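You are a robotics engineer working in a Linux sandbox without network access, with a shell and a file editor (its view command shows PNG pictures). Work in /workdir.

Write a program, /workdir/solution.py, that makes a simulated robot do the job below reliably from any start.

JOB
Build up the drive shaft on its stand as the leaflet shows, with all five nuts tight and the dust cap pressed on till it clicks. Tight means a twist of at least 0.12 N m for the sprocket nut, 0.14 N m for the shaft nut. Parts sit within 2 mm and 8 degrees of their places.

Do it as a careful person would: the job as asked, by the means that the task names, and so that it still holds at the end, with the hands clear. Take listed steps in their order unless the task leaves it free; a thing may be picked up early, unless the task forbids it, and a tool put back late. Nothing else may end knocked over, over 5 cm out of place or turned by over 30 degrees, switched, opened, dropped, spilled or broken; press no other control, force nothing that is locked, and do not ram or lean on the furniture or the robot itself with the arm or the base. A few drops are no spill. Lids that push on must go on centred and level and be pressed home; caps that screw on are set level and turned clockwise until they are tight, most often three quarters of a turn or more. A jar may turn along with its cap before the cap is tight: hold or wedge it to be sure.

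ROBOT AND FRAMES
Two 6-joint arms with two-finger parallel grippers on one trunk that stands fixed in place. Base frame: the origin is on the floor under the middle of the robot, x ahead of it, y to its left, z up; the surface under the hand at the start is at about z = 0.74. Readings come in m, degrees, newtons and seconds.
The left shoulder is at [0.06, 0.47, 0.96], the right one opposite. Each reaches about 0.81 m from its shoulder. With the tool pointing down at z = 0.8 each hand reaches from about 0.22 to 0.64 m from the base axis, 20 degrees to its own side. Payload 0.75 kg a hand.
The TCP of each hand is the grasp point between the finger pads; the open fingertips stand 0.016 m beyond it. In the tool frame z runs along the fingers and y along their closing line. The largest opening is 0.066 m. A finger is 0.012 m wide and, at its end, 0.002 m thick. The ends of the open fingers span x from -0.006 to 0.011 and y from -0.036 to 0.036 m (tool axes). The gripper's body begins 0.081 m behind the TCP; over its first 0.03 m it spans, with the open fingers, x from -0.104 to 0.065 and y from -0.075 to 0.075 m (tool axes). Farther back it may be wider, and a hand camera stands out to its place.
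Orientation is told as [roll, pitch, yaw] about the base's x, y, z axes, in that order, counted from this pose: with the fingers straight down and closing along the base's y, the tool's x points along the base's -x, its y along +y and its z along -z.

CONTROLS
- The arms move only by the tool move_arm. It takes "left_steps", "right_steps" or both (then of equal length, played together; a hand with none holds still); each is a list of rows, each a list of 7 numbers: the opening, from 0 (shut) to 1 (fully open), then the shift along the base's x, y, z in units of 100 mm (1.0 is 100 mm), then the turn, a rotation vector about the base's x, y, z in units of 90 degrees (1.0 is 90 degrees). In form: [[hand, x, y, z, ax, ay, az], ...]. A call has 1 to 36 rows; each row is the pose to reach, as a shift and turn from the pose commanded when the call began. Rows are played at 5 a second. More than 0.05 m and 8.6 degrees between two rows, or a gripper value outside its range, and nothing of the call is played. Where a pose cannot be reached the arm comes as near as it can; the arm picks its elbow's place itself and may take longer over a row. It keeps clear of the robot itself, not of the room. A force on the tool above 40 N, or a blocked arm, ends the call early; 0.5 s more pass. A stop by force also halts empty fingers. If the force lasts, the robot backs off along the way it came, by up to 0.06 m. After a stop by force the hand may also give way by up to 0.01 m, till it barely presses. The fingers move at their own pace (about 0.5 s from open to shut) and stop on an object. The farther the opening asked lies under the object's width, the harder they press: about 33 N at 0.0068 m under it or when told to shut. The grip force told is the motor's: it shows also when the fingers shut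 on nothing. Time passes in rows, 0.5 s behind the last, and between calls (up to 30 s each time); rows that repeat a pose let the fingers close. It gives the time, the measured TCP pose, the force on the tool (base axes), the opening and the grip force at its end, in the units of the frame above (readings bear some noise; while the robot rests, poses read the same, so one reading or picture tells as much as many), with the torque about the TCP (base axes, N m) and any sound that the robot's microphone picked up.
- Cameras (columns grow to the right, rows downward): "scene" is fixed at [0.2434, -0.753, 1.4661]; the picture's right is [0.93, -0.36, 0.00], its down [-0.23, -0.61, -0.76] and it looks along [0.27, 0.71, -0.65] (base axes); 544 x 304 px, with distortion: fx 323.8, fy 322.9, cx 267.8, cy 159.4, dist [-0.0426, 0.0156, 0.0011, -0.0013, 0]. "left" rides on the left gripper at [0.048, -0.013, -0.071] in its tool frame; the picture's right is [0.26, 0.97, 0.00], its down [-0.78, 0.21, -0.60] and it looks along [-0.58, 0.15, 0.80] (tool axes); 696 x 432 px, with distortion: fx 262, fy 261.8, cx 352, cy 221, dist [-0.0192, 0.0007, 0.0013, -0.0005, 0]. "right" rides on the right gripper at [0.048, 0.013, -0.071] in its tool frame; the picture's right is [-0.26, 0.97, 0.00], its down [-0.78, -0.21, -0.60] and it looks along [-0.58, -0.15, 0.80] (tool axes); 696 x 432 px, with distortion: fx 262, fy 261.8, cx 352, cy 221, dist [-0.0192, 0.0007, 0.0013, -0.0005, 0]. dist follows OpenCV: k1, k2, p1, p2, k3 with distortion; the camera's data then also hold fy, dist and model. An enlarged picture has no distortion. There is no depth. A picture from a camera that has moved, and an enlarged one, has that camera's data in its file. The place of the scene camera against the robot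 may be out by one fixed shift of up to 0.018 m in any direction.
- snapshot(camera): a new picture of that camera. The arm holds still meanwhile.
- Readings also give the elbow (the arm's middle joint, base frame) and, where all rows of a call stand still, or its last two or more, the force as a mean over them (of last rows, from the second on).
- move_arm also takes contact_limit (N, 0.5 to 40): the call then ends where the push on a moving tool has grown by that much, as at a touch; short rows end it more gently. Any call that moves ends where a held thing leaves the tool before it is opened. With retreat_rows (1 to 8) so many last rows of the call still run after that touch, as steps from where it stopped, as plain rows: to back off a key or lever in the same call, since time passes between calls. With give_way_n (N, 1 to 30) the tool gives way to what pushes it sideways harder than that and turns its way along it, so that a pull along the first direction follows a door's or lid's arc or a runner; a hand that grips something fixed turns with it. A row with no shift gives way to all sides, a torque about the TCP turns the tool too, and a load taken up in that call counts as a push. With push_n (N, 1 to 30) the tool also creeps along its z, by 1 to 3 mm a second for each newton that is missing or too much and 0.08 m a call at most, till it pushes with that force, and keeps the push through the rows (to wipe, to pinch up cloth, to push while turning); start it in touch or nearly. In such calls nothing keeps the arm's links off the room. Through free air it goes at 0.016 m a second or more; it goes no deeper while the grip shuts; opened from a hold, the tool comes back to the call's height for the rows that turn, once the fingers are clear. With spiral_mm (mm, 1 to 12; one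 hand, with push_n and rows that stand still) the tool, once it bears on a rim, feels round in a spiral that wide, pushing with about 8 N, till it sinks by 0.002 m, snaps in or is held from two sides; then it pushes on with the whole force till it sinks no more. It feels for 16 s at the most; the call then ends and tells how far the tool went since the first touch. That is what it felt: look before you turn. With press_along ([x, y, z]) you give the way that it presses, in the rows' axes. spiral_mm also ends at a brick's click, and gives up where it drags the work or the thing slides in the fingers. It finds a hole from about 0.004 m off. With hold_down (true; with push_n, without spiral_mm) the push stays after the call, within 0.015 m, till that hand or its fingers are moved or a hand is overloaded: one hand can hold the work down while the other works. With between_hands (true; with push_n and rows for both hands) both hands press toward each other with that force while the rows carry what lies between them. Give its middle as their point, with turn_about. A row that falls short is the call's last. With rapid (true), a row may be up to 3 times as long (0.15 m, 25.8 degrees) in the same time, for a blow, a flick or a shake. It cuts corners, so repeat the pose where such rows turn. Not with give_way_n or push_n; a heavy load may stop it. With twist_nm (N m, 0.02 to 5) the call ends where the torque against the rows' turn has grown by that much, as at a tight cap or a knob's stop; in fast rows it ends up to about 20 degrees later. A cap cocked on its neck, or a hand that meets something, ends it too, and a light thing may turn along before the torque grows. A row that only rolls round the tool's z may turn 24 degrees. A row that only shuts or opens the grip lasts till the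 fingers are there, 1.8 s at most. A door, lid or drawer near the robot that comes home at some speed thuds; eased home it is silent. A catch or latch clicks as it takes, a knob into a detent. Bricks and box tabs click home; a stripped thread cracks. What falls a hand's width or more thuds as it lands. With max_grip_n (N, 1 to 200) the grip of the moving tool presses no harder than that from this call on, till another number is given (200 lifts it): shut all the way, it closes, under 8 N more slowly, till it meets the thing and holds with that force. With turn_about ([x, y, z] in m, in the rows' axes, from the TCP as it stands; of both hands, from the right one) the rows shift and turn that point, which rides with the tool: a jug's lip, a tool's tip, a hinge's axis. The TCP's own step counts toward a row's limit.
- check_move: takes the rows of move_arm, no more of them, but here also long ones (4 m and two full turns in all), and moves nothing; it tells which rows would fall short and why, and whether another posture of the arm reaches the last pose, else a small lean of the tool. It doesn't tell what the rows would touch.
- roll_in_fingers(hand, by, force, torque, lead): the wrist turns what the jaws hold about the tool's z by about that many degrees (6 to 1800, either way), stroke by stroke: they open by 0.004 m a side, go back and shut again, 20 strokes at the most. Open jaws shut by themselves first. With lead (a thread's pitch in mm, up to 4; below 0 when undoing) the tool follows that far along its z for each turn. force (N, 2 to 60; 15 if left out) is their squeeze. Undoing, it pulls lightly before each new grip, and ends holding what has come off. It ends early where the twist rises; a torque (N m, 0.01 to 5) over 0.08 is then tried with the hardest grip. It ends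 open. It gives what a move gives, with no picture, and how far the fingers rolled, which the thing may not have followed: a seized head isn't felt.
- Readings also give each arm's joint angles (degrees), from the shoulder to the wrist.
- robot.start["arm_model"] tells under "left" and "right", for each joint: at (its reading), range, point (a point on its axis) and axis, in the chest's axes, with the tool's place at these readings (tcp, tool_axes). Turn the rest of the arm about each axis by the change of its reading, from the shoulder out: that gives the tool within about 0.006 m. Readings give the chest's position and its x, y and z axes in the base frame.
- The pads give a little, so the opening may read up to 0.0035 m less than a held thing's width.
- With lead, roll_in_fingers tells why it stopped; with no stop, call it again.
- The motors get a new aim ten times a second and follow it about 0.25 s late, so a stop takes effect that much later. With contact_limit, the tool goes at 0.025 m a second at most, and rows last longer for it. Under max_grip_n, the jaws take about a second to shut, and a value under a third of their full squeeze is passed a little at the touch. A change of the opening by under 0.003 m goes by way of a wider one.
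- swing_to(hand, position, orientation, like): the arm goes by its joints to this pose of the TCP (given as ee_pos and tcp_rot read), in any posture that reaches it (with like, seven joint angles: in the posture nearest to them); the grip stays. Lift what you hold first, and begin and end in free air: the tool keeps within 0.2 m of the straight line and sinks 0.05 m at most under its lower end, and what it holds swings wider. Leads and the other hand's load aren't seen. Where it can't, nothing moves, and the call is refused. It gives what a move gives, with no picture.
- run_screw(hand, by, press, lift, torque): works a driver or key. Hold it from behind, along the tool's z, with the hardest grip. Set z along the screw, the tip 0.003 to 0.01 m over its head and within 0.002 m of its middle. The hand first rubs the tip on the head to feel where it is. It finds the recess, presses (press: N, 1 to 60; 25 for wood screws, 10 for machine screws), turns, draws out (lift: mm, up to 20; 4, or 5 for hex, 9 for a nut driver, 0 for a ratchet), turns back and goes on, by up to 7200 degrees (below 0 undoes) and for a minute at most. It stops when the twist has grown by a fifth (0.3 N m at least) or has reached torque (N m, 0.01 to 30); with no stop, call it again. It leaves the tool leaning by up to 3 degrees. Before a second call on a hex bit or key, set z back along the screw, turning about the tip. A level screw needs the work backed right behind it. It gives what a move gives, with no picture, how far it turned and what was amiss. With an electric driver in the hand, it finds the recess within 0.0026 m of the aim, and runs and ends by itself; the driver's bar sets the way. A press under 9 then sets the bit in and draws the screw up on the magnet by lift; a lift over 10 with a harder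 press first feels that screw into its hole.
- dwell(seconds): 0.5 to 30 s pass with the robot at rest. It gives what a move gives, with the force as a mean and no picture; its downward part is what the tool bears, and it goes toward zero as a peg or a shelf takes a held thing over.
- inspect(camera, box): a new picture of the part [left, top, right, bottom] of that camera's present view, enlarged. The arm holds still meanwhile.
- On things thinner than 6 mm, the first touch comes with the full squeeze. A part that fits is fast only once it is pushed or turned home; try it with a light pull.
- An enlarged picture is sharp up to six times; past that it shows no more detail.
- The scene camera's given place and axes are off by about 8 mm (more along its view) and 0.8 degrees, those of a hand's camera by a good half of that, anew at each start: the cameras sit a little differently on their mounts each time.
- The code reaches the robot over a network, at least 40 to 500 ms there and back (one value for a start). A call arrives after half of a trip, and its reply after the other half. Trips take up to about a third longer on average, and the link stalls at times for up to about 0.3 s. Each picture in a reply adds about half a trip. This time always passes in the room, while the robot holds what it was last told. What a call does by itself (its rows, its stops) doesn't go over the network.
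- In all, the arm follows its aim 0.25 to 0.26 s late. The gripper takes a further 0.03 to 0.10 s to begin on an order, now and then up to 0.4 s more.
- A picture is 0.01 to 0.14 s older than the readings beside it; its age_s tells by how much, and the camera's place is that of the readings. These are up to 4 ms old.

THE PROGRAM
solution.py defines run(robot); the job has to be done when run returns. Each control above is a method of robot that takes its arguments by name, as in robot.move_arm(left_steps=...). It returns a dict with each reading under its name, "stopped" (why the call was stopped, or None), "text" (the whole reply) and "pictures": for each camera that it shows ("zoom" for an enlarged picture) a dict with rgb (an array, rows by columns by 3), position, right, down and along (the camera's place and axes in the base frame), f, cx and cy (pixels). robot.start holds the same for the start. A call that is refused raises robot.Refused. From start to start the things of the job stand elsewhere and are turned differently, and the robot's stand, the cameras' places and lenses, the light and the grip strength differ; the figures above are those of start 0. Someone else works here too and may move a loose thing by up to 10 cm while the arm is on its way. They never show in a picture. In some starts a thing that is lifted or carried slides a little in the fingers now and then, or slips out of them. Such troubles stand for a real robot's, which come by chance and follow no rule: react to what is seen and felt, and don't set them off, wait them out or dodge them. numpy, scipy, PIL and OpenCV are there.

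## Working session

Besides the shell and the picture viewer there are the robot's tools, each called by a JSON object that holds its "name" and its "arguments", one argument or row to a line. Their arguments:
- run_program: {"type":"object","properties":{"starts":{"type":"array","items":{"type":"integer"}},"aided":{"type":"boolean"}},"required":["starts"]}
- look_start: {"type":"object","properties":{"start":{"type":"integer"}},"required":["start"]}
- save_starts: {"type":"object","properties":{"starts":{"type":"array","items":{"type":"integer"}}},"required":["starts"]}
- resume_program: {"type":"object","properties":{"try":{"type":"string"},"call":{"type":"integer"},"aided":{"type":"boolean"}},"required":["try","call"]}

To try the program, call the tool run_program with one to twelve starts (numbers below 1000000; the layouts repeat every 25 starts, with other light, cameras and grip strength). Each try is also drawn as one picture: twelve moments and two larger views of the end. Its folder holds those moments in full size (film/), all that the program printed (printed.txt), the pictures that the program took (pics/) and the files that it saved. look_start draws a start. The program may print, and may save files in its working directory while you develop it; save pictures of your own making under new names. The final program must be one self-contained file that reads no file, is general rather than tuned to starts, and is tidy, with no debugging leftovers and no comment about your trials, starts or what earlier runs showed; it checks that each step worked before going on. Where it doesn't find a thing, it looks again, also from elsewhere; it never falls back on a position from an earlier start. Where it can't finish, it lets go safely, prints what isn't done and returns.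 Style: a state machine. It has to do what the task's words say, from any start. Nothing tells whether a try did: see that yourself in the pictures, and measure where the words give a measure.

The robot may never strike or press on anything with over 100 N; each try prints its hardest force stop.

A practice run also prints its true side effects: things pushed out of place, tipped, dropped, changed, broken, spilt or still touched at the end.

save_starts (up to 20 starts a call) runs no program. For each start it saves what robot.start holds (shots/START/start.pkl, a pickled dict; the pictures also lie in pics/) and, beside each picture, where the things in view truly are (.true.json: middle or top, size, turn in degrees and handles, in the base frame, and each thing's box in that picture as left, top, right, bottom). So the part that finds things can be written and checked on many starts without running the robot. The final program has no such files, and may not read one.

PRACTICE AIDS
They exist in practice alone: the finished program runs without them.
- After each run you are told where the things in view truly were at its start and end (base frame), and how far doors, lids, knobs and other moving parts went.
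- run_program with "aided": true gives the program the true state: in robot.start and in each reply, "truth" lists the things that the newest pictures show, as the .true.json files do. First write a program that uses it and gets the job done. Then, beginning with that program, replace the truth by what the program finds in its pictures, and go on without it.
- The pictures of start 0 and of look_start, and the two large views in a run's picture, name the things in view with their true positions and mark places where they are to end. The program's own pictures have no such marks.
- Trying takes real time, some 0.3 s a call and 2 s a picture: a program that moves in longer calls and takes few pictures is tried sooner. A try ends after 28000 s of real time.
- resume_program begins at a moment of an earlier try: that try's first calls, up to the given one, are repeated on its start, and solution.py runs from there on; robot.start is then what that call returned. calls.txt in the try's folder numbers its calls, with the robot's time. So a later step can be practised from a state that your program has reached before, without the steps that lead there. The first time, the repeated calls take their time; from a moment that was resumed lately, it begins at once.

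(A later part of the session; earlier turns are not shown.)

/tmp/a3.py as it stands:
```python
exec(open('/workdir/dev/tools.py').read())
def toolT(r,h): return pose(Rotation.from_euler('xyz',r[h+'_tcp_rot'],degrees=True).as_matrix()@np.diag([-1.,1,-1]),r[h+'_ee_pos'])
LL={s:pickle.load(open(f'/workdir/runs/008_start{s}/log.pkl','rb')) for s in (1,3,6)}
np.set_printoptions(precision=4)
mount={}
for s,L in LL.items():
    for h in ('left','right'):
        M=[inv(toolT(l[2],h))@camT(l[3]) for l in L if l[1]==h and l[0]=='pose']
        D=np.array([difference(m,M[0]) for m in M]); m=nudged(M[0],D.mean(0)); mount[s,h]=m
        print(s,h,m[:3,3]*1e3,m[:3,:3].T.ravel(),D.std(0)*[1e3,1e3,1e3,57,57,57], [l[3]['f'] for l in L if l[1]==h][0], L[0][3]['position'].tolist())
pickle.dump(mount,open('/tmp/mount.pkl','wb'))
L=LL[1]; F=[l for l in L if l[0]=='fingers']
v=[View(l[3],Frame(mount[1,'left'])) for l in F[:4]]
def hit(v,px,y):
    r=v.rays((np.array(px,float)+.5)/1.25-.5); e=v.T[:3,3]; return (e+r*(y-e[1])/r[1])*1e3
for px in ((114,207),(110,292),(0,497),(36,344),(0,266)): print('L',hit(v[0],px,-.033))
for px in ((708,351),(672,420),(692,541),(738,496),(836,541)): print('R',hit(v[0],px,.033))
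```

```bash
cd /workdir; cat src/f_arm.py; cat src/g_stand.py
```

```text
# ----------------------------------------------------------------------------
# Driving an arm. Each joint sticks within a band, so its aim has to lead it
# ----------------------------------------------------------------------------

STICKING = np.array([0.15, 0.76, 0.37, 0.11, 0.14, 0.09]) * DEG
SAG = np.array([0, 1.7, 0, 0, 0, 0]) * DEG
JITTER = np.array([0.4 * MM] * 3 + [0.1 * DEG] * 3)
STIFFNESS = np.array([43, 265, 227, 78, 37, 10.4])
FULL_OPENING, SWAY = 66 * MM, 2.2 * MM
FINGERS = {side: finger_shape(side) for side in (-1, 1)}


class Trouble(Exception):
    """A step did not work; the state machine decides what comes next."""


class Stopped(Trouble):
    """The robot ended a move early."""


class Leads:
    """How far the joints' aims have to lead the angles at which they are to rest: a Kalman filter.

    Its state holds the drift of the robot's own aim (shift and turn), each joint's sticking, and its further lag.
    """

    def __init__(self, hand):
        self.hand, self.state = hand, np.r_[-5 * MM * UP, np.zeros(3), STICKING, np.zeros(6)]
        self.doubt = np.diag(np.r_[8 * JITTER, 0.2 * STICKING, 0.3 * STICKING] ** 2)

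    def terms(self, q, way):
        J = jacobian(self.hand, q)
        return np.c_[np.linalg.solve(J.T @ J + 1e-6 * np.eye(6), J.T), np.diag(way), np.eye(6)]

    def aim(self, q, way):
        return q + self.terms(q, way) @ self.state - SAG * math.sin(q[1] + ELBOW_SET)

    def age(self, jitters, travel=0.0):
        """Grows the doubt by so many calls' jitter, and by a move of the joints this long."""
        lag = STICKING * math.hypot(0.05, 0.43 * min(travel / (20 * DEG), 1))
        self.doubt += np.diag(np.r_[jitters * JITTER, np.zeros(6), lag] ** 2)

    def learn(self, aim, q, way):
        """Takes in where the joints have come to rest in free air."""
        H, miss = self.terms(q, way), np.clip(aim - self.aim(q, way), -3 * DEG, 3 * DEG)
        noise = (H[:, :6] * JITTER ** 2) @ H[:, :6].T \
            + np.diag((0.05 * DEG) ** 2 + (STICKING * np.where(np.abs(way) == 1, 0.08, 0.6)) ** 2)
        if miss @ np.linalg.solve(H @ self.doubt @ H.T + noise, miss) > 30:
            self.age(5)
        gain = np.linalg.solve(H @ self.doubt @ H.T + noise, H @ self.doubt).T
        self.state, self.doubt = self.state + gain @ miss, self.doubt - gain @ H @ self.doubt

    def lift(self, by):
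        self.state[2] += by
        self.doubt[2, 2] += by ** 2


class Arm:
    def __init__(self, robot, hand):
        self.robot, self.hand, self.model = robot, hand, ArmModel(hand)
        self.mount = self.told_mount = nominal_mount(hand)
        self.first_picture = robot.start["pictures"][hand]
        self.sounds, self.strength = [], 33.0
        self.note(robot.start)
        self.aim, self.way, self.leads = self.q.copy(), np.zeros(6), Leads(hand)
        self.opening = 1.0
        self.held, self.hold = None, None

    def note(self, reply):
        self.reply, self.q = reply, read_joints(reply, self.hand)
        self.refine(read_hand(reply, self.hand))
        self.gap = reply[self.hand + "_finger_gap"]
        self.squeeze = reply[self.hand + "_grasp_force"]
        self.force = np.array(reply.get(self.hand + "_mean force", reply[self.hand + "_ft_force"]))
        self.torque = np.array(reply[self.hand + "_wrist_torque"])
        self.sounds += [str(reply["heard"])] if reply.get("heard") else []

    def refine(self, told):
        """The joint angles are told coarsely; a told pose of the hand gives them more finely."""
        J = jacobian(self.hand, self.q) * np.array([1, 1, 1, 0.3, 0.3, 0.3])[:, None]
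        miss = difference(told, chain(self.hand, self.q)[0]) * [1, 1, 1, 0.3, 0.3, 0.3]
        self.q = self.q + np.linalg.solve(J.T @ J + 1e-5 * np.eye(6), J.T @ miss)

    @property
    def T(self):
        return self.model.hand_at(self.q)

    def joints_for(self, T):
        q = self.model.joints_for(T)
        if q is None:
            raise Trouble(f"the {self.hand} arm cannot reach {T[:3, 3].round(3)}")
        return q

    def send(self, aims, openings=None, rapid=False):
        """Plays joint aims as rows."""
        openings = [self.opening] * len(aims) if openings is None else openings
        steps, last = [], self.aim
        for aim, opening in zip(aims, openings):
            size = difference(self.tool_pose(aim), self.tool_pose(last)) / (3 if rapid else 1)
            count = math.ceil(max(norm(size[:3]) / 0.046, norm(size[3:]) / (8.2 * DEG), 1))
            steps += [(last + (aim - last) * (k + 1) / count, opening) for k in range(count)]
            last = aim
        for first in range(0, len(steps), 36):
            origin, part = self.tool_pose(self.aim), steps[first:first + 36]
            rows = [[float(opening), *(difference(self.tool_pose(aim), origin) * ([10] * 3 + [2 / math.pi] * 3))]
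                    for aim, opening in part]
            self.note(self.robot.move_arm(**{self.hand + "_steps": rows, **({"rapid": True} if rapid else {})}))
            self.leads.age(0.66, np.abs(part[-1][0] - self.aim).max())
            self.aim, self.opening = part[-1]
            reason = self.reply["stopped"] or next((name for name in self.reply if "out of reach" in name), None)
            if reason:
                self.way = np.zeros(6)
                self.aim = self.leads.aim(self.q, self.way)
                self.leads.age(12)
                raise Stopped(f"the {self.hand} arm was stopped: {reason}")

    def tool_pose(self, q):
        return chain(self.hand, q)[0] @ inv(TCP_TO_HAND)

    def follow(self, path, learn=True, sway=0.0):
        """Moves through these joint angles, one a row; with sway the wrist rocks the fingertips to and fro by so much."""
        path, start, before = np.array(path), self.q, self.way.copy()
        rocking = np.r_[np.zeros(3), np.linalg.lstsq(jacobian(self.hand, start)[3:, 3:], self.T[:3, 1], 0.02)[0]] / WRIST
        aims = []
        for k, q in enumerate(path):
            ahead = path[min(k + 2, len(path) - 1)] - (path[k - 1] if k else start)
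            self.way = np.where(np.abs(ahead) > 0.025 * DEG, np.sign(ahead), self.way)
            if k == 0 and (self.way != before)[:3].any() and np.abs(path[-1] - start).max() < 15 * DEG:
                aims.append(self.leads.aim(start, 0.8 * self.way))
            aims.append(self.leads.aim(q, self.way) - sway * rocking * (-1) ** ((len(path) - k) // 2))
        self.way = np.where(np.abs(path[-1] - start) > 0.025 * DEG, self.way, 0.5 * self.way)
        aims[-1] = self.leads.aim(path[-1], self.way)
        self.send(aims)
        if learn:
            self.leads.learn(self.aim, self.q, self.way)

    def cycle(self, rows):
        """Plays rows of joint angles and finger gaps; where a row repeats the angles only the fingers move."""
        aims, last = [], self.q
        for q, _ in rows:
            self.way = np.where(np.abs(q - last) > 0.025 * DEG, np.sign(q - last), self.way)
            aims.append(self.leads.aim(q, self.way))
            last = q
        self.send(aims, [gap / FULL_OPENING for _, gap in rows], rapid=True)

    def straight(self, T, pace):
        """The joint angles along a straight way to T, gentle at both ends; pace is the longest step."""
        start, step = self.T, difference(T, self.T)
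        shares = eased(max(norm(step[:3]) / pace, norm(step[3:]) / (6.5 * DEG)))
        return [self.joints_for(nudged(start, share * step)) for share in shares]

    def sweep(self, corners):
        """The joint angles along turns of all joints from corner to corner."""
        path, start = [], self.q
        for q in corners:
            size = difference(chain(self.hand, q)[0], chain(self.hand, start)[0])
            rows = max(norm(size[:3]) / 0.04, norm(size[3:]) / (8 * DEG), np.abs(q - start).max() / (12 * DEG))
            path += [start + share * (q - start) for share in eased(rows)]
            start = q
        return path

    def move(self, T, pace=0.012, learn=True):
        self.follow(self.straight(T, pace), learn)

    def descend(self, T):
        """Moves down to T through what should be free air; tells whether it was."""
        self.move(T, learn=False)
        free = self.above(T) < 5.5 * MM
        if free:
            self.leads.learn(self.aim, self.q, self.way)
        return free

    def thread(self, guide, by, rows):
        """Moves up or down the vertical through the pose guide, with a rocking wrist; returns how far it got."""
        was = self.above(guide)
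        self.follow([self.joints_for(shifted(guide, (was + by * (k + 1) / rows) * UP)) for k in range(rows)], False, SWAY)
        return self.above(guide) - was

    def above(self, T):
        return self.T[2, 3] - T[2, 3]

    def settle(self, T, within):
        """Corrects till the hand rests near T, mostly by the joints that stick least.

        within gives the leeway in mm: across the fingers, along their closing line and in height.
        """
        level = turn_z(math.pi / 2 - heading(T[:, 1]))
        weight = np.kron(np.eye(2), level) / np.r_[np.array(within) * MM, [0.6 * DEG] * 3][:, None]
        for _ in range(6):
            miss = weight @ difference(T, self.T)
            if np.abs(miss).max() < 1:
                return
            J = weight @ jacobian(self.hand, self.q + self.model.zeros)
            options = []
            for held in ([], [1], [2], [1, 2]):
                free = [j for j in range(6) if j not in held]
                step = np.zeros(6)
                step[free] = np.linalg.solve(J[:, free].T @ J[:, free] + np.eye(len(free)) / (2 * DEG) ** 2,
                                             J[:, free].T @ miss)
                turning_back = sum(step[j] * self.way[j] < 0 for j in (1, 2))
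                options.append((norm(miss - J @ step) ** 2 + 0.1 * len(free) + 0.25 * turning_back, step))
            self.follow([self.q + min(options, key=lambda option: option[0])[1]])

    def push(self, force, T):
        """Aims past T so that the soft joints bear down on what the hand touches with this force."""
        q = self.joints_for(T)
        strain = jacobian(self.hand, q + self.model.zeros)[2] * -force / STIFFNESS
        self.way = np.where(np.abs(strain) > 0.3 * DEG, np.sign(strain), self.way)
        aim = self.leads.aim(q, self.way) + strain
        self.send([self.aim + share * (aim - self.aim) for share in (0.3, 0.7, 1, 1, 1)])

    def set_gap(self, gap):
        self.send([self.aim] * 2, [float(np.clip(gap / FULL_OPENING, 0, 1))] * 2)

    def correct(self, seeming):
        """Shifts the arm's model so that what seemed this far out of its place is in it."""
        self.model = ArmModel(self.hand, self.model.errors - np.r_[np.zeros(6), seeming, np.zeros(9)])

    def fingers(self, frame, matched=False, gap=None):
        return [Body(shape, frame, pose(None, [0, side * (gap or self.gap) / 2, 0]), matched,
                     -0.2 * MM if matched else 0.5 * MM) for side, shape in FINGERS.items()]

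    def window(self, T, centre, radius):
        """The camera's view with the hand at T, and the box in it that holds this sphere."""
        wide = View(self.first_picture, Frame(T), self.mount)
        middle = wide.project(centre)
        oblique = 1 + 0.6 * norm((middle - wide.centre) / wide.f) ** 2
        half = np.clip(radius * wide.scale_at(centre) * oblique / (wide.size[1] / 2), 1 / 6, 1) * wide.size / 2
        middle = np.clip(middle, half, wide.size - half)
        return wide, np.r_[middle - half, middle + half].round()

    def look(self, centre=None, radius=None):
        """A picture from the hand's camera, enlarged about a sphere if one is given; its frame is the hand's."""
        if centre is None:
            reply = self.robot.snapshot(camera=self.hand)
            picture = dict(reply["pictures"][self.hand])
            picture.update(cx=picture["cx"] - 0.5, cy=picture["cy"] - 0.5)
        else:
            reply = self.robot.inspect(camera=self.hand, box=[int(x) for x in self.window(self.T, centre, radius)[1]])
            picture = reply["pictures"]["zoom"]
        self.sounds += [str(reply["heard"])] if reply.get("heard") else []
        self.refine(read_camera(picture) @ inv(self.told_mount))
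        view = View(picture, Frame(self.T), self.mount)
        view.arm, view.q, view.fingers = self, self.q, self.fingers(view.frame)
        view.picture = picture  # dev
        return view

    def measure_mount(self):
        """Finds how the camera sits on the hand from the look of the fingers."""
        self.set_gap(0.6 * FULL_OPENING)
        view = self.look(self.T[:3, 3], 0.034)
        fingers = self.fingers(Frame(np.eye(4)), matched=True)
        view.offset, view.fingers, results = np.eye(4), [], []
        for shift in itertools.product((-4 * MM, 4 * MM), repeat=3):
            view.frame = Frame(self.told_mount, 5 * MM, 0.35 * DEG)
            view.frame.T = shifted(self.told_mount, shift)
            fit([view], fingers, np.array([6, 4, 2, 1, 0.5]) * MM)
            results.append((np.mean([agreement([view], body, fingers)[0] for body in fingers]), view.frame.T))
        score, mount = max(results, key=lambda result: result[0])
        self.set_gap(FULL_OPENING)
        if score > 0.45:
            self.mount = mount
        return score > 0.45


def eased(rows):
    """Shares of a way, one a row, for so many full steps and a gentle start and end."""
    count = max(1, math.ceil(rows + min(rows, 2.0) * 0.75))
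    speeds = np.minimum(np.minimum(np.arange(count), np.arange(count)[::-1]) + 1.0, 2.5)
    return np.cumsum(speeds) / speeds.sum()


def hand_pose(place, azimuth, lean=0.0):
    """The fingers point down, leaned out toward azimuth, and close across that direction."""
    return pose(turn_z(azimuth) @ turn_y(-lean) @ TOOL_DOWN, place)


def viewing_pose(arm, target, azimuth, dip, distance, roll=0.0, raised=0.0):
    """A pose of the hand whose camera sees target from this direction, raised above the picture's middle."""
    R = hand_pose(target, azimuth, 55 * DEG - dip + raised)[:3, :3] @ turn_z(roll)
    eye = target - distance * (along(azimuth) * math.cos(dip) - UP * math.sin(dip))
    return pose(R, eye - R @ arm.mount[:3, 3])


# ----------------------------------------------------------------------------
# The stand, which also serves as the gauge on which both arms are calibrated
# ----------------------------------------------------------------------------

TABLE_TOP, MAT_TOP = 0.740, 0.751
PLATE, SHAFT = plate_shape(), shaft_shape()


def plan_view(view, low, high, height, cell):
    """The picture laid flat on a level: its colours, which cells it shows, and the cells' places."""
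    x, y = np.meshgrid(np.arange(low[0], high[0], cell), np.arange(low[1], high[1], cell), indexing="ij")
    places = np.dstack([x, y, np.full(x.shape, height)])
    pixels = view.project(places)
    ahead = (places - view.T[:3, 3]) @ view.T[:3, 2] > 0.05
    return view.sample(view.rgb, pixels).astype(np.float32), view.inside(pixels) & ahead, places


def spot_plate(view):
    """Where the picture shows a blue patch of the plate's size."""
    cell = 4 * MM
    colours, shown, places = plan_view(view, (0.25, -0.35), (0.8, 0.4), MAT_TOP + 16 * MM, cell)
    red, green, blue = np.moveaxis(colours, -1, 0)
    bluish = (shown & (blue > 1.12 * green) & (blue > 1.45 * red)).astype(np.float32)
    inner = cv2.blur(bluish, (round(0.15 / cell), round(0.12 / cell)))
    outer = cv2.blur(bluish, (round(0.21 / cell), round(0.18 / cell)))
    score = cv2.GaussianBlur(1.5 * inner - outer, (0, 0), 2)
    return places[np.unravel_index(score.argmax(), score.shape)] * [1, 1, 0] + MAT_TOP * UP


class Stand:
    """The stand's pose (its foot on the mat), and the hands' poses as sighted against it."""

    def __init__(self, arms):
        self.arms, self.T, self.sightings = arms, None, []

    def point(self, height):
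        return self.T[:3, 3] + height * UP

    def sight(self, view, doubt, guess=None):
        """Fits the view to the stand; doubt is how far off the stand may appear. Tells whether it was seen."""
        stand, hand = self.T if guess is None else guess, view.frame.T
        centre = stand[:3, 3] + 0.03 * UP
        results = []
        for spin in (0, -1, 1) if doubt > 10 * MM else (0,):
            frame = Frame(pose(stand[:3, :3], centre), doubt, doubt / 0.25)
            frame.T = nudged(frame.T, np.array([0, 0, 0, 0, 0, spin * doubt / 0.25]))
            bodies = plate, shaft = [Body(shape, frame, pose(None, -0.03 * UP)) for shape in (PLATE, SHAFT)]
            shaft.matched = False
            fit([view], bodies, np.geomspace(max(doubt, 4 * MM), 2 * MM, 5))
            shaft.matched = True
            fit([view], bodies, np.array([6, 3, 1.5, 0.8, 0.8]) * MM)
            results.append((min(agreement([view], body, bodies, 0.4 * MM)[0] for body in (plate, shaft)), frame))
        score, frame = max(results, key=lambda result: result[0])
        if score > 0.25:
            seen = frame.T @ pose(None, -0.03 * UP)
            self.T = pose(turn_z(heading(seen[:, 0])), [*seen[:2, 3], MAT_TOP]) if self.T is None else self.T
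            lever = np.eye(6)
            lever[:3, 3:] = -skew(hand[:3, 3] - frame.T[:3, 3])
            covariance = 2 * lever @ frame.covariance @ lever.T + np.diag([0.4 * MM] * 3 + [0.1 * DEG] * 3) ** 2
            self.sightings.append((view.arm, view.q, inv(seen) @ hand, np.linalg.inv(np.linalg.cholesky(covariance))))
            self.calibrate()
        note("sight", view.arm.hand, score)  # dev
        return score > 0.25

    def calibrate(self):
        """Finds the arms' errors and the stand's place that explain all sightings best."""
        arms = list(self.arms.values())

        def unpack(x):
            models = {arm: ArmModel(arm.hand, x[18 * k:18 * k + 18] * ArmModel.SPREAD) for k, arm in enumerate(arms)}
            return models, pose(turn_z(x[-1] * 5 * DEG), [*x[-3:-1] * 0.1, MAT_TOP])

        def misses(x):
            models, stand = unpack(x)
            rows = [weight @ difference(stand @ seen, models[arm].hand_at(q))
                    for arm, q, seen, weight in self.sightings]
            return np.concatenate([row / (1 + row @ row / 25) ** 0.25 for row in rows] + [x[:-3], 0.2 * x[-1:]])

        x = np.r_[np.concatenate([arm.model.errors / ArmModel.SPREAD for arm in arms]),
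                  self.T[:2, 3] / 0.1, heading(self.T[:, 0]) / (5 * DEG)]
        models, self.T = unpack(least_squares(misses, x, max_nfev=8, ftol=1e-3).x)
        for arm in arms:
            arm.model = models[arm]
```

```bash
cd /workdir; cat src/m_find.py src/n_hands.py
```

```text
# ----------------------------------------------------------------------------
# Finding parts: their hues say where to try, their edges say what is there
# ----------------------------------------------------------------------------

HUES = {"mat": (0, 0), "wood": (0.45, -0.11), "grey": (0.28, 0.15), "gold": (0.3, -0.55),
        "blue": (-0.2, 0.65), "purple": (0.75, 0.85), "red": (1.15, 0.03)}
UNSEEN = len(HUES)
RECOGNISED, SEEN, WELL_SEEN = 0.39, 0.32, 0.55


def hues_of(view):
    """Each pixel's hue, judged against the mat's green."""
    light = np.log(cv2.GaussianBlur(view.rgb.astype(np.float32), (0, 0), 0.8) + 8)
    tint = light[..., ::2] - light[..., 1:2]
    green = tint[(tint[..., 0] < -0.13) & (tint[..., 1] < -0.04)]
    tint -= np.median(green, 0) if len(green) > 2000 else (-0.27, -0.19)
    return np.argmin([((tint - np.float32(hue)) ** 2).sum(2) for hue in HUES.values()], 0).astype(np.uint8)


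def unexplained(cell, view, hues):
    """The hues, but UNSEEN on known things, and where grey may be the floor or the leaflet."""
    def enlarged(mask):
        mask = cv2.dilate(mask.reshape(pixels.shape[:2]).astype(np.uint8), np.ones((3, 3)))
        return cv2.resize(mask, tuple(view.size), interpolation=cv2.INTER_NEAREST) > 0

    pixels = np.dstack(np.meshgrid(*(np.arange(1.5, size, 4) for size in view.size)))
    places = view.on_level(pixels, TABLE_TOP).reshape(-1, 3)
    x, y, _ = carry(inv(cell.board), places).T
    beyond = enlarged((x < TABLE_EDGE) | (x > LEAFLET_FOOT) & (np.abs(y) < 0.34))
    known = enlarged(~in_sight(places, view.T[:3, 3], cell.scenery() + view.fingers))
    return np.where(known | beyond & (hues == list(HUES).index("grey")), UNSEEN, hues)


def share_of_hue(views, maps, points, hue):
    """For each row of points, the share of their sightings that show this hue."""
    hits, sightings = np.zeros(len(points)), np.zeros(len(points))
    for view, hues in zip(views, maps):
        near = view.inside(view.project(points[:, 0]), -60)
        pixels = view.project(points[near])
        column, row = np.moveaxis(np.clip(pixels.round().astype(int), 0, view.size - 1), -1, 0)
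        seen = np.where(view.inside(pixels), hues[row, column], UNSEEN)
        hits[near] += (seen == list(HUES).index(hue)).sum(1)
        sightings[near] += (seen != UNSEEN).sum(1)
    return hits / (sightings + 0.4 * points.shape[1])


def board_edge(x, y):
    """How far a point on the board's axes lies beyond the board's edge, and the way out over it."""
    beyond = [BOARD[0, 0] - x, x - BOARD[1, 0], BOARD[0, 1] - y, y - BOARD[1, 1]]
    side = int(np.argmax(beyond))
    return beyond[side], along([math.pi, 0, -math.pi / 2, math.pi / 2][side])


def resting_poses(kind, x, y, fallen):
    """The poses, on the board's axes, in which a part can rest with its middle over this point."""
    beyond, out = board_edge(x, y)
    step, radius, half = -BOARD[0, 2], kind.radius, kind.height / 2
    level = 0.0 if beyond < 0 else -step
    ways = []
    if beyond < 4 * MM:
        ways.append((np.eye(3), 0.0))
    if beyond > radius - 4 * MM:
        ways.append((np.eye(3), -step))
    if -4 * MM < beyond < radius + half:
        tilt = 0.0
        for _ in range(4):
            tilt = math.atan2(step, max(beyond - half * math.sin(tilt), 0) + radius * math.cos(tilt))
        ways.append((turn(np.cross(UP, out) * tilt), -step))
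    if kind is WASHER and norm(np.array([x, y, 0]) - np.mean(STICKS, 0)[:3, 3]) < 15 * MM:
        ways = [(np.eye(3), STICK.points[:, 2].max())]
    if fallen and not kind.reversible:
        ways += [(R @ OVER[:3, :3], low) for R, low in ways]
    if kind.tall and (fallen or kind is not CAP):
        ways += [(turn_z(spin * DEG) @ turn_y(math.pi / 2), level) for spin in range(0, 180, 20)]
    return [pose(R, [x, y, low - ((kind.skin - half * UP) @ R[2]).min()]) @ inv(kind.middle) for R, low in ways]


def likely_poses(cell, kind, count, views, maps, spots, fallen):
    """The resting poses near the spots whose outlines are best filled with the kind's hues."""
    probes = np.array([place[:3, 3] + [*at, rise * half] for place, (radius, _, _, half) in kind.shape.hulls
                       if radius > 5 * MM and half > MM for at in around(radius - (5.5 if kind is BEARING else 2) * MM, 12)
                       for rise in ((0.9,) if kind.hue == "grey" or kind is BEARING else (-0.7, 0.9))])
    pitch = max(2.5 * MM, kind.radius / 12)
    x, y, _ = carry(inv(cell.board), spots).T
    grid = np.array(list(itertools.product(*(np.arange(v.min() - 0.03, v.max() + 0.03, pitch) for v in (x, y)), [0])))
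    grid = grid[(grid[:, 0] > TABLE_EDGE) & ((grid[:, 0] < LEAFLET_FOOT) | (np.abs(grid[:, 1]) > 0.28))]
    near = kind.middle[:3, 3] + np.array([[*at, -0.005] for at in around(0.7 * kind.radius, 8)])
    shares = share_of_hue(views, maps, carry(cell.board, grid[:, None] + near), kind.hue)
    grid = grid[np.argsort(-shares)[:min(1500, (shares > 0.12).sum())]]
    poses = np.array([cell.board @ T for x, y, _ in grid for T in resting_poses(kind, x, y, fallen)]).reshape(-1, 4, 4)
    shares = share_of_hue(views, maps, probes @ poses[:, :3, :3].transpose(0, 2, 1) + poses[:, None, :3, 3], kind.hue)
    centres, chosen, places = (poses @ kind.middle)[:, :3, 3], [], 0
    while places < count and shares.max(initial=0) > 0.2:
        best = shares.argmax()
        here = np.linalg.norm(centres - centres[best], axis=1) < kind.shape.extent
        rivals = np.where(here & (shares > 0.72 * shares[best]), shares, 0)
        for _ in range(4):
            if rivals.max() > 0:
                chosen.append(poses[rivals.argmax()])
                likeness = poses[:, :3, 2] @ chosen[-1][:3, 2]
                rivals[(likeness > 0.99) | (abs(chosen[-1][2, 2]) < 0.4) & (np.abs(poses[:, 2, 2]) < 0.4)] = 0
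        shares[here], places = 0, places + 1
    return chosen + [turned_over(kind, T) for T in chosen if abs(T[2, 2]) < 0.4 and not kind.reversible]


def unspun(T, like, period=None):
    """The pose T turned about its own axis till it is most like another: by whole periods, or freely."""
    spin = heading(like[:3, 0] @ swing(T[:3, 2], like[:3, 2]) @ T[:3, :2])
    return T @ pose(turn_z(spin - wrap(spin, period) if period else spin))


def fit_shape(kind, T, views, hiding, shift, tilt, height=None, spun=False):
    """Fits a part to the views, starting at T; returns its pose and how well the pictures bear it out.

    With spun, its turn about its own axis is unknown and is searched for.
    """
    frame = Frame(T @ kind.middle, shift, tilt, max(tilt, 10 * DEG) if spun else tilt, height)
    body = Body(kind.shape, frame, inv(kind.middle))
    bodies = [body, *hiding]
    reaches = np.geomspace(max(2 * shift, 1.5 * MM), 0.6 * MM, 6)

    def try_spins(spins, tolerance):
        start, marks = frame.T, []
        for spin in spins:
            frame.T = start @ pose(turn_z(spin))
            marks.append(agreement(views, body, bodies, tolerance)[0])
        best = pose(turn_z(spins[int(np.argmax(marks))]))
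        frame.T, frame.prior = start @ best, frame.prior @ best

    if spun and kind.period:
        fit(views, bodies, reaches[:3 if kind.wide else 1])
        try_spins(np.arange(0, kind.alike - 0.01, min(1.5 * MM / kind.radius, 12 * DEG)), 0.9 * MM)
        fit(views, bodies, reaches[1:])
        try_spins(np.arange(0, kind.period - 0.01, kind.alike), 0.3 * MM)
    else:
        fit(views, bodies, reaches)
    return unspun(body.T, T, kind.period), agreement(views, body, bodies)[0]


def best_views(kind, T, views, scenery):
    """The views that show most of a part at T, each free to give a little."""
    def shown(view):
        points = carry(T, kind.skin[::3])
        points = points[view.inside(view.project(points))]
        share = in_sight(points, view.T[:3, 3], scenery + view.fingers).sum() / len(kind.skin[::3])
        return share ** 2 * view.scale_at(T[:3, 3]) * (share > 0.5)

    chosen = []
    for mark, k in sorted(((shown(view), k) for k, view in enumerate(views)), reverse=True)[:3]:
        if mark > 0:
            chosen.append(copy.copy(views[k]))
            chosen[-1].frame = Frame(views[k].frame.T, 1.2 * MM, 0.02 * DEG)
    return chosen


def levelled(cell, kind, T):
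    """A pose that is nearly flat on the mat or the table, made quite so; any other, kept above the table."""
    x, y, _ = carry(inv(cell.board), (T @ kind.middle)[:3, 3])
    for rest in resting_poses(kind, x, y, False)[:1]:
        if rest[2, 2] == 1 and angle_between(T[:3, 2], UP) < 4 * DEG and abs((cell.board @ rest - T)[2, 3]) < 4 * MM:
            return pose(turn_z(heading(T[:, 0])), (cell.board @ rest)[:3, 3])
    level = MAT_TOP if board_edge(x, y)[0] < -kind.radius else TABLE_TOP
    return shifted(T, max(0.0, level - carry(T, kind.shape.points)[:, 2].min()) * UP)


def best_fit(kind, starts, more, view, hiding, *leeway):
    """The best fit to one view from any of the starts, or from more of them if those leave doubt."""
    best = starts[0], 0.0
    for k, T in enumerate(starts + more):
        if k < len(starts) or best[1] < WELL_SEEN:
            best = max(best, fit_shape(kind, T, [view], hiding, *leeway), key=lambda found: found[1])
    return best


def refit(cell, part, view):
    """Fits a loose part to a close view of it; returns its pose and how well the view bears it out."""
    kind, flat = part.kind, part.T[2, 2] > 0.9999
    starts = [part.T] + [turned_over(kind, part.T)] * (part.lying and not kind.reversible)
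    more = [shifted(part.T, 3 * MM * along(a * DEG)) for a in (0, 120, 240)]
    T, score = best_fit(kind, starts, more, view, cell.scenery(without=part),
                        2.5 * MM, (1.5 if flat else 4) * DEG, (1.2 if flat else 2) * MM, not part.lying)
    return levelled(cell, kind, T), score


def recognise(cell, views, hues, spots, kinds, fallen):
    """Adds to the cell's parts the best finds of these kinds (one for each entry); returns their kinds."""
    maps, scenery = [unexplained(cell, *each) for each in zip(views, hues)], cell.scenery()
    found, added = [], []
    for kind in dict.fromkeys(kinds):
        for T in likely_poses(cell, kind, kinds.count(kind) + 2, views, maps, spots, fallen):
            seen = best_views(kind, T, views, scenery)
            if seen:
                T, score = fit_shape(kind, T, seen, scenery, 2 * MM + kind.radius / 15, 5 * DEG, 1.5 * MM, abs(T[2, 2]) > 0.4)
                part = Part(kind, levelled(cell, kind, T))
                doubts = [other for other in cell.doubted if other.kind is kind and norm(other.centre - part.centre) < 6 * MM]
                part.shunned = [hand for other in doubts for hand in other.shunned]
                found.append((score - 0.06 * len(doubts), part))
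    for score, part in sorted(found, key=lambda each: -each[0]):
        if score > RECOGNISED and added.count(part.kind) < kinds.count(part.kind) \
                and not any(part.overlaps(other) for other in cell.parts):
            cell.parts.append(part)
            added.append(part.kind)
            note("found", part.kind.name, score, part.centre * 1e3, math.acos(part.T[2, 2]) / DEG)  # dev
    return added


def find_parts(cell, views, spots, fallen=False):
    """Searches the views for the parts whose places are not known, large ones first."""
    hues = [hues_of(view) for view in views]
    for least, most in ((30 * MM, 1.0), (18 * MM, 30 * MM), (0.0, 18 * MM)):
        while True:
            kinds = [kind for kind in cell.missing() if least < kind.radius <= most]
            if not kinds or not recognise(cell, views, hues, spots, kinds, fallen):
                break


# ----------------------------------------------------------------------------
# Taking a part, holding it and putting it down on the mat
# ----------------------------------------------------------------------------

class Lost(Trouble):
    """A part is not where it was thought to be."""

    def __init__(self, part, fallen):
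        super().__init__(f"the {part.kind.name} is not where it was")
        self.part, self.fallen = part, fallen


def grips(arm, kind):
    return kind.width - 4 * MM < arm.gap < kind.width_at(0.0) + 1.2 * MM


def confirm_take(cell, take):
    """Goes over the part and looks at it; tells whether it lies as the take was planned for."""
    arm, part, was = take.arm, take.part, take.part.T
    planned = take.crowding(cell.space(), lenient=True)
    cell.travel(arm, drawn_back(take.hand), take.gaps[0])
    view = arm.look(part.centre, part.kind.radius + 14 * MM)
    T, score = refit(cell, part, view)
    note("seen", score, difference(T @ part.kind.middle, was @ part.kind.middle) * U, judge(cell, part.kind, T))  # dev
    show("seen", view, part.kind, T, score)  # dev
    if score < SEEN:
        raise Lost(part, False)
    part.T = T
    change = difference(T @ part.kind.middle, was @ part.kind.middle)
    return norm(change[:3]) < 4.5 * MM and norm(change[3:]) < 9 * DEG \
        and take.crowding(cell.space(), lenient=True) < planned + 1.5


def close_on(arm, part, hand, grip):
    """Brings the open fingers to their place at a part and closes them."""
    over = drawn_back(hand, min(carry(part.T, part.kind.skin)[:, 2].max() - hand[2, 3] + 8 * MM, 25 * MM))
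    if arm.descend(over):
        note("over", difference(arm.T, over) * U)  # dev
        arm.settle(over, (1.5, 1.5, 3.0))
        arm.move(drawn_back(hand, 1 * MM), learn=False)
    note("down", difference(arm.T, hand) * U, arm.force)  # dev
    if arm.above(hand) > 5.5 * MM:
        raise Trouble(f"the fingers do not get down beside the {part.kind.name}")
    arm.settle(hand, (1.0, 2.0, 1.2))
    note("settled", difference(arm.T, hand) * U)  # dev
    arm.set_gap(part.kind.width - 12 * MM)
    note("closed", arm.gap * 1e3, arm.squeeze, difference(arm.T, hand) * U)  # dev
    if not grips(arm, part.kind):
        raise Trouble(f"the fingers have missed the {part.kind.name}")
    arm.held, arm.hold, arm.strength, part.mounted = part, inv(grip), arm.squeeze, False


def take_up(cell, take):
    arm, hand = take.arm, take.hand
    close_on(arm, take.part, hand, take.grip)
    arm.move(drawn_back(hand))
    measure_hold(cell, arm, *[inv(take.approach)] * (take.width > take.part.kind.width_at(0.0)))


def measure_hold(cell, arm, *guesses):
    """Looks how the held part sits in the fingers; tells whether it was seen there."""
    kind = arm.held.kind
    if not grips(arm, kind):
        raise Trouble(f"the {kind.name} has slipped from the fingers")
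    view = arm.look((arm.T @ arm.hold @ kind.middle)[:3, 3], kind.radius + 14 * MM)
    hand = view.frame.T
    T = hand @ arm.hold
    more = [turned_about(shifted(T, slid * MM * hand[:3, 2]), hand[:3, 3], swung * DEG * hand[:3, 1])
            for slid, swung in ((3, 0), (0, -13), (0, 13), (7, 0), (4, -25), (4, 25))]
    found, score = best_fit(kind, [T, *(hand @ hold for hold in guesses)], more, view, [],
                            1.8 * MM, 4 * DEG, None, kind.hexagonal)
    note("hold", score, difference(inv(hand) @ found @ kind.middle, arm.hold @ kind.middle) * U, arm.gap * 1e3, judge(cell, kind, found))  # dev
    show("hold", view, kind, found, score)  # dev
    if score > SEEN:
        arm.hold = inv(hand) @ (unspun(found, T) if kind.hexagonal else found)
    return score > SEEN


def place_on_mat(cell, arm, seat):
    """Where the held part can be put down as it sits in the fingers: its pose when let go, and at rest."""
    part, space = arm.held, cell.space()
    take = Take(arm, part, np.eye(4), inv(arm.hold), arm.gap + 1 * MM, 4 * MM)
    options = [(cost + effort + 4 * lying, poses) for lying in (False, True)[:1 + part.kind.tall]
               for cost, spot in free_spots(cell, part, arm, seat) for effort, poses in stagings(space, take, spot, lying)]
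    if not options:
        raise Trouble(f"there is no place to put the {part.kind.name} down")
    return min(options, key=lambda option: option[0])[1]


def put_down(cell, arm, seat, poses=None):
    """Leaves the held part on the mat, in the planned poses if the way it sits in the fingers allows."""
    def feasible():
        hand, gaps = poses[0] @ inv(arm.hold), (arm.gap + 9 * MM, arm.gap)
        return strain_along(arm, [hand, drawn_back(hand)], True) \
            + crowding(cell.space(), arm, shifted(hand, MM * UP), gaps, True) < math.inf

    part = arm.held
    poses = poses if poses and feasible() else place_on_mat(cell, arm, seat)
    cell.travel(arm, drawn_back(poses[0] @ inv(arm.hold)))
    measure_hold(cell, arm)
    if not feasible():
        raise Trouble(f"the {part.kind.name} has shifted in the fingers")
    hand = poses[0] @ inv(arm.hold)
    if arm.descend(shifted(hand, 5 * MM * UP)):
        arm.move(hand, learn=False)
    note("set", difference(arm.T, hand) * U, arm.force)  # dev
    if arm.above(hand) > 14 * MM:
        raise Trouble(f"the {part.kind.name} does not get down to the mat")
    part.T, part.shunned, part.vetted = shifted(poses[1], (arm.T - hand)[:3, 3] * [1, 1, 0]), [], True
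    arm.held = None
    arm.set_gap(arm.gap + 11 * MM)
    arm.move(drawn_back(hand))
```

```bash
cd /workdir; cat dev/env.py dev/wrap.py dev/lg.sh dev/a3.py; ls runs | tail -15
```

```text
import sys,os,glob,pickle,json,re
from PIL import Image
for f in sorted(glob.glob('/workdir/src/[a-z]_*.py')): exec(compile(open(f).read(),f,'exec'))
exec(compile(open('/workdir/dev/wrap.py').read(),'wrap','exec'))
KINDS={s[0].name:s[0] for s in LEAFLET}
QUIET=True
def note(*a):
    if not QUIET: print(' '.join(fmt(x) for x in a))
def show(*a): pass
def states(run,s): return records(f'/workdir/runs/{run}_start{s}/states.pkl')
def job_at(run,s,n,name=None):
    r=[r for r in states(run,s) if r[0]<=n and name in (None,r[1])][-1]; j=unpick(r[4],None); Dev.job=j; Dev.true_stand=r[3]; j.n=r[0]; return j
def log_of(run,s): return [(int(l.split()[0]),l.split()[2],l.strip()) for l in open(f'/workdir/runs/{run}_start{s}/log.txt') if re.match(r'\d+ \d+s ',l)]
def vecs(l): return [np.array(v.split(),float) for v in re.findall(r'\[([-\d. ]+)\]',l)]
def views_of(run,s): return records(f'/workdir/runs/{run}_start{s}/views.pkl')
def revive(job,d):
    c=job.cell; a=c.arms[d['hand']]; c.stand.T=d['stand']; c.parts=[Part(KINDS[n],T) for n,T,m in d['parts']]
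    for p,(n,T,m) in zip(c.parts,d['parts']): p.mounted=m
    for b in c.arms.values(): b.held=None
    a.held=None if d['held'] is None else c.parts[d['held']]; a.hold=d['hold']; a.q=d['q']; a.gap=d['gap']; Dev.truth=d['truth']; p=dict(d['pic'])
    v=View(p,Frame(d['T']),d['mount']) if 'rgb' in p else View(dict(p,rgb=np.array(Image.open(d['path']).convert('RGB'))),Frame(d['T']),d['mount'])
    v.arm,v.q,v.fingers,v.picture=a,d['q'],a.fingers(v.frame),p; return v
def overlay(view,bodies,hiding=(),sc=1):
    im=cv2.resize(view.rgb,None,fx=sc,fy=sc,interpolation=cv2.INTER_AREA); cols=[(255,0,255),(0,255,255),(255,255,0),(0,255,0),(255,128,0)]
    for k,b in enumerate(bodies):
        for p in visible_edges(view,b,[*bodies,*hiding])[1]: cv2.circle(im,tuple(int(round(x)) for x in ((p+0.5)*sc-0.5)*16),13,cols[k%5],-1,cv2.LINE_AA,4)
    return im
def sheet(ims,out='/tmp/m.png',W=1500,labels=None):
    x=y=rh=0;pos=[];w=0
    for i in ims:
        if x+i.shape[1]>W and x>0: x=0;y+=rh;rh=0
        pos.append((x,y)); x+=i.shape[1]; rh=max(rh,i.shape[0]); w=max(w,x)
    M=np.zeros((y+rh,w,3),np.uint8)
    for k,(i,(x,y)) in enumerate(zip(ims,pos)):
        M[y:y+i.shape[0],x:x+i.shape[1]]=i
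        if labels: cv2.putText(M,str(labels[k]),(x+3,y+14),0,0.5,(255,255,0),1,cv2.LINE_AA)
    Image.fromarray(M).save(out)
def views_of(run,s):
    base=f'/workdir/runs/{run}_start{s}'; V=records(base+'/views.pkl'); calls=[l.split()[-1] for l in open(base+'/calls.txt')]
    pics=[p for p in sorted(glob.glob(base+'/pics/*.png'),key=lambda p:int(os.path.basename(p).split('_')[0])) if not os.path.basename(p).startswith('000')]
    for d in V: d['path']=pics[sum(c in('inspect','snapshot') for c in calls[:d['n']])-1-max(0,sum(c in('inspect','snapshot') for c in calls)-len(pics))]
    return V
def view_at(run,s,n,tag=None):
    d=[d for d in views_of(run,s) if d['n']==n and tag in (None,d['tag'])][-1]; j=job_at(run,s,n); return j,d,revive(j,d)
def montage(items,sc=.7,W=1500):
    ims=[];labs=[]
    for run,s,n,tag in items:
        j,d,v=view_at(run,s,n,tag); ims.append(overlay(v,[Body(KINDS[d['kind']].shape,Frame(d['found']))],[],sc)[::-1,::-1].copy()); labs.append(f"{s}/{n} {d['tag']} {d['score']:.2f}")
    sheet(ims,labels=labs,W=W)


# ---- dev hooks
import pickle, time, os, io, traceback, resource
np.set_printoptions(precision=1,suppress=True,linewidth=200)
U=np.array([1e3,1e3,1e3,57.3,57.3,57.3])
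class Dev: n=0; t=0.0; truth=None; true_stand=None; log=None; t0=time.time(); job=None; shown=0; views=[]
def fmt(a):
    if isinstance(a,(float,np.floating)): return '%.2f'%a
    if isinstance(a,np.ndarray): return '['+' '.join('%.1f'%x for x in a.ravel())+']'
    return str(a)
def note(*args):
    if Dev.log is None: Dev.log=open('log.txt','w')
    Dev.log.write('%d %.0fs '%(Dev.n,Dev.t)+' '.join(fmt(a) for a in args)+'\n'); Dev.log.flush()
class Spy:
    def __init__(s,robot): s.r=robot; s.start=robot.start; s.Refused=robot.Refused; s.see(robot.start)
    def see(s,r):
        Dev.t=r.get('time_s',Dev.t); t=r.get('truth')
        if t is not None: Dev.truth=t['things'] if isinstance(t,dict) else t
    def __getattr__(s,name):
        def call(**k):
            Dev.n+=1
            r=getattr(s.r,name)(**k); s.see(r)
            if r.get('heard'): note('HEARD',r['heard'])
            if r.get('stopped'): note('STOPPED',r['stopped'])
            return r
        return call
def judge(cell,kind,T):
    if not Dev.truth or Dev.true_stand is None: return ''
    c=(T@kind.middle)[:3,3]-cell.board[:3,3]+Dev.true_stand
    ts=[t for t in Dev.truth if t['name']==kind.name]
    if not ts: return 'no-truth'
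    t=min(ts,key=lambda t:norm(np.array(t['centre'])-c)); tilt=math.acos(min(1,abs(T[2,2])))/DEG
    yaw='' if not kind.period or t['tilt']>45 else ' yaw%+.0f'%(wrap(heading(T[:,0])-(t['yaw']+(90 if 'hub' in kind.name or 'nut' in kind.name else 0))*DEG,kind.period)/DEG)
    return 'err'+fmt((c-t['centre'])*1e3)+' tilt %.0f/%d'%(tilt,t['tilt'])+yaw
def pack(v,**k):
    p={x:y for x,y in v.picture.items() if x!='rgb'}
    return dict(hand=v.arm.hand,q=v.q,T=v.frame.T,mount=v.offset,gap=v.arm.gap,pic=p,n=Dev.n,**k)
def show(tag,view,kind,T,score):
    c=Dev.job.cell
    with open('views.pkl','ab') as f: pickle.dump(pack(view,tag=tag,kind=kind.name,found=T,score=score,stand=c.stand.T,board=c.board,held=view.arm.held and c.parts.index(view.arm.held),hold=view.arm.hold,parts=[(p.kind.name,p.T,p.mounted) for p in c.parts],truth=Dev.truth),f)
    if score<0.45 and Dev.shown<40:
        Dev.shown+=1; im=view.rgb.copy(); b=Body(kind.shape,Frame(T))
        for p in visible_edges(view,b,[b])[1]: cv2.circle(im,tuple(int(round(x*16)) for x in p),14,(255,0,255),-1,cv2.LINE_AA,4)
        cv2.imwrite('o_%04d_%s.jpg'%(Dev.n,tag),im[...,::-1])
class Pick(pickle.Pickler):
    def persistent_id(s,o):
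        if isinstance(o,Spy): return ('robot',)
        if isinstance(o,Kind): return ('kind',o.name)
        if isinstance(o,type) and globals().get(o.__name__) is o: return ('class',o.__name__)
        if isinstance(o,type) and o.__name__=='Refused': return ('refused',)
        if isinstance(o,BaseException): return ('none',)
        if isinstance(o,np.ndarray) and o.ndim==3 and o.dtype==np.uint8: return ('rgb',o.shape)
def unpick(data,robot):
    class Un(pickle.Unpickler):
        def persistent_load(s,p):
            if p[0]=='kind': return next(st[0] for st in LEAFLET if st[0].name==p[1])
            return robot if p[0]=='robot' else globals()[p[1]] if p[0]=='class' else getattr(robot,'Refused',Trouble) if p[0]=='refused' else np.zeros(p[1],np.uint8) if p[0]=='rgb' else None
    return Un(io.BytesIO(data)).load()
def records(path):
    out=[]
    with open(path,'rb') as f:
        while f.peek(1): out.append(pickle.load(f))
    return out
def enter(job,state):
    Dev.job=job
    if Dev.t>LIMIT: raise RuntimeError('dev time limit')
    note('==',state.__name__,job.done,'real %.0f cpu %.0f rss %d'%(time.time()-Dev.t0,time.process_time(),resource.getrusage(0).ru_maxrss//1024))
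    if state.__name__ in ('plan','pick','carry','screw','align','check','mount','preview'):
        known=job.seat and job.seat.known
        if job.seat: job.seat.known={}
        b=io.BytesIO(); Pick(b).dump(job)
        if job.seat: job.seat.known=known
        with open('states.pkl','ab') as f: pickle.dump((Dev.n,state.__name__,job.done,Dev.true_stand,b.getvalue()),f)
def blame(trouble):
    note('TROUBLE',type(trouble).__name__,trouble,'@',' '.join('%s:%d'%(f.name,f.lineno) for f in traceback.extract_tb(trouble.__traceback__)[1:]))
RESUME=None; UNTIL=None; LIMIT=2300
def run(robot):
    robot=Spy(robot)
    try:
        if RESUME:
            Dev.n,name,_,Dev.true_stand,data=[r for r in records(RESUME[0]+'/states.pkl') if r[:2]==RESUME[1:]][0]
            job=unpick(data,robot); job.calibrate=getattr(job,name)
        else:
            w=[t['centre'] for t in Dev.truth or [] if 'washer' in t['name']]
            Dev.true_stand=np.array([w[0][0]+.16,w[0][1]+.17,.751]) if w else None
            job=Job(robot)
        if UNTIL:
            plan=job.plan; job.plan=functools.wraps(plan)(lambda: None if job.done>=UNTIL else plan()); Pick.persistent_id=(lambda old: lambda s,o: ('none',) if getattr(o,'__wrapped__',None) else old(s,o))(Pick.persistent_id)
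        job.run()
    except Exception:
        note('CRASH',traceback.format_exc()); print('CRASH',traceback.format_exc()[-400:])
    note('END real %.0f cpu %.0f'%(time.time()-Dev.t0,time.process_time()))
#!/bin/sh
# dev/lg.sh run start from to
awk -v a=$3 -v b=$4 '$1>=a && $1<=b && $3!="=="' /workdir/runs/$1_start$2/log.txt | sed 's/ @.*//; s/\([0-9]\)\.00/\1/g; s/^\([0-9]*\) [0-9]*s /\1 /' | cut -c1-${5:-150}
import re,sys,numpy as np
def vecs(l): return [np.array(v.split(),float) for v in re.findall(r'\[([-\d. ]+)\]',l)]
for s in sys.argv[2:]:
    L=open(f'runs/{sys.argv[1]}_start{s}/log.txt').read().split('\n'); print('#',s); cur=None; out=[]
    for l in L:
        w=l.split()
        if len(w)<3: continue
        if w[2]=='==' and w[3]=='screw': step=w[4]
        if w[2]=='wrench': cur=dict(n=w[0],step=step,hand=w[3],desc='%s l%.0f s%.0f +%.0f'%(w[3][0],float(w[4]),float(w[5]),float(w[6])),m=[],g=[],end=[]); out.append(cur)
        if w[2]=='spin':
            m=vecs(l)[1]; r=np.array([.72,.69 if cur['hand']=='right' else -.69]); t=np.array([-r[1],r[0]]); cur['m'].append((m[:2]@r,m[:2]@t,m[2])); cur['g'].append(float(w[5]))
        if w[2]=='round' and w[3]!='None': cur['end'].append(w[3][0]+w[-1])
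        if w[2]=='TROUBLE' and 'screw' in l: cur['end'].append('X'+w[3][0])
    for c in out:
        m=np.array(c['m']).reshape(-1,3)
        print(c['n'],c['step'],c['desc'],'rad/tan/z',*(['%+.1f %+.1f %+.1f'%tuple(m.mean(0)),'max %.1f'%np.abs(m).max(),'gap %.1f'%max(c['g'])] if len(m) else []),*c['end'])
031_start79
031_start80
032_start76
033_start75
033_start76
033_start77
033_start78
033_start79
033_start80
033_start81
033_start82
033_start83
033_start84
033_start85
033_start86
```

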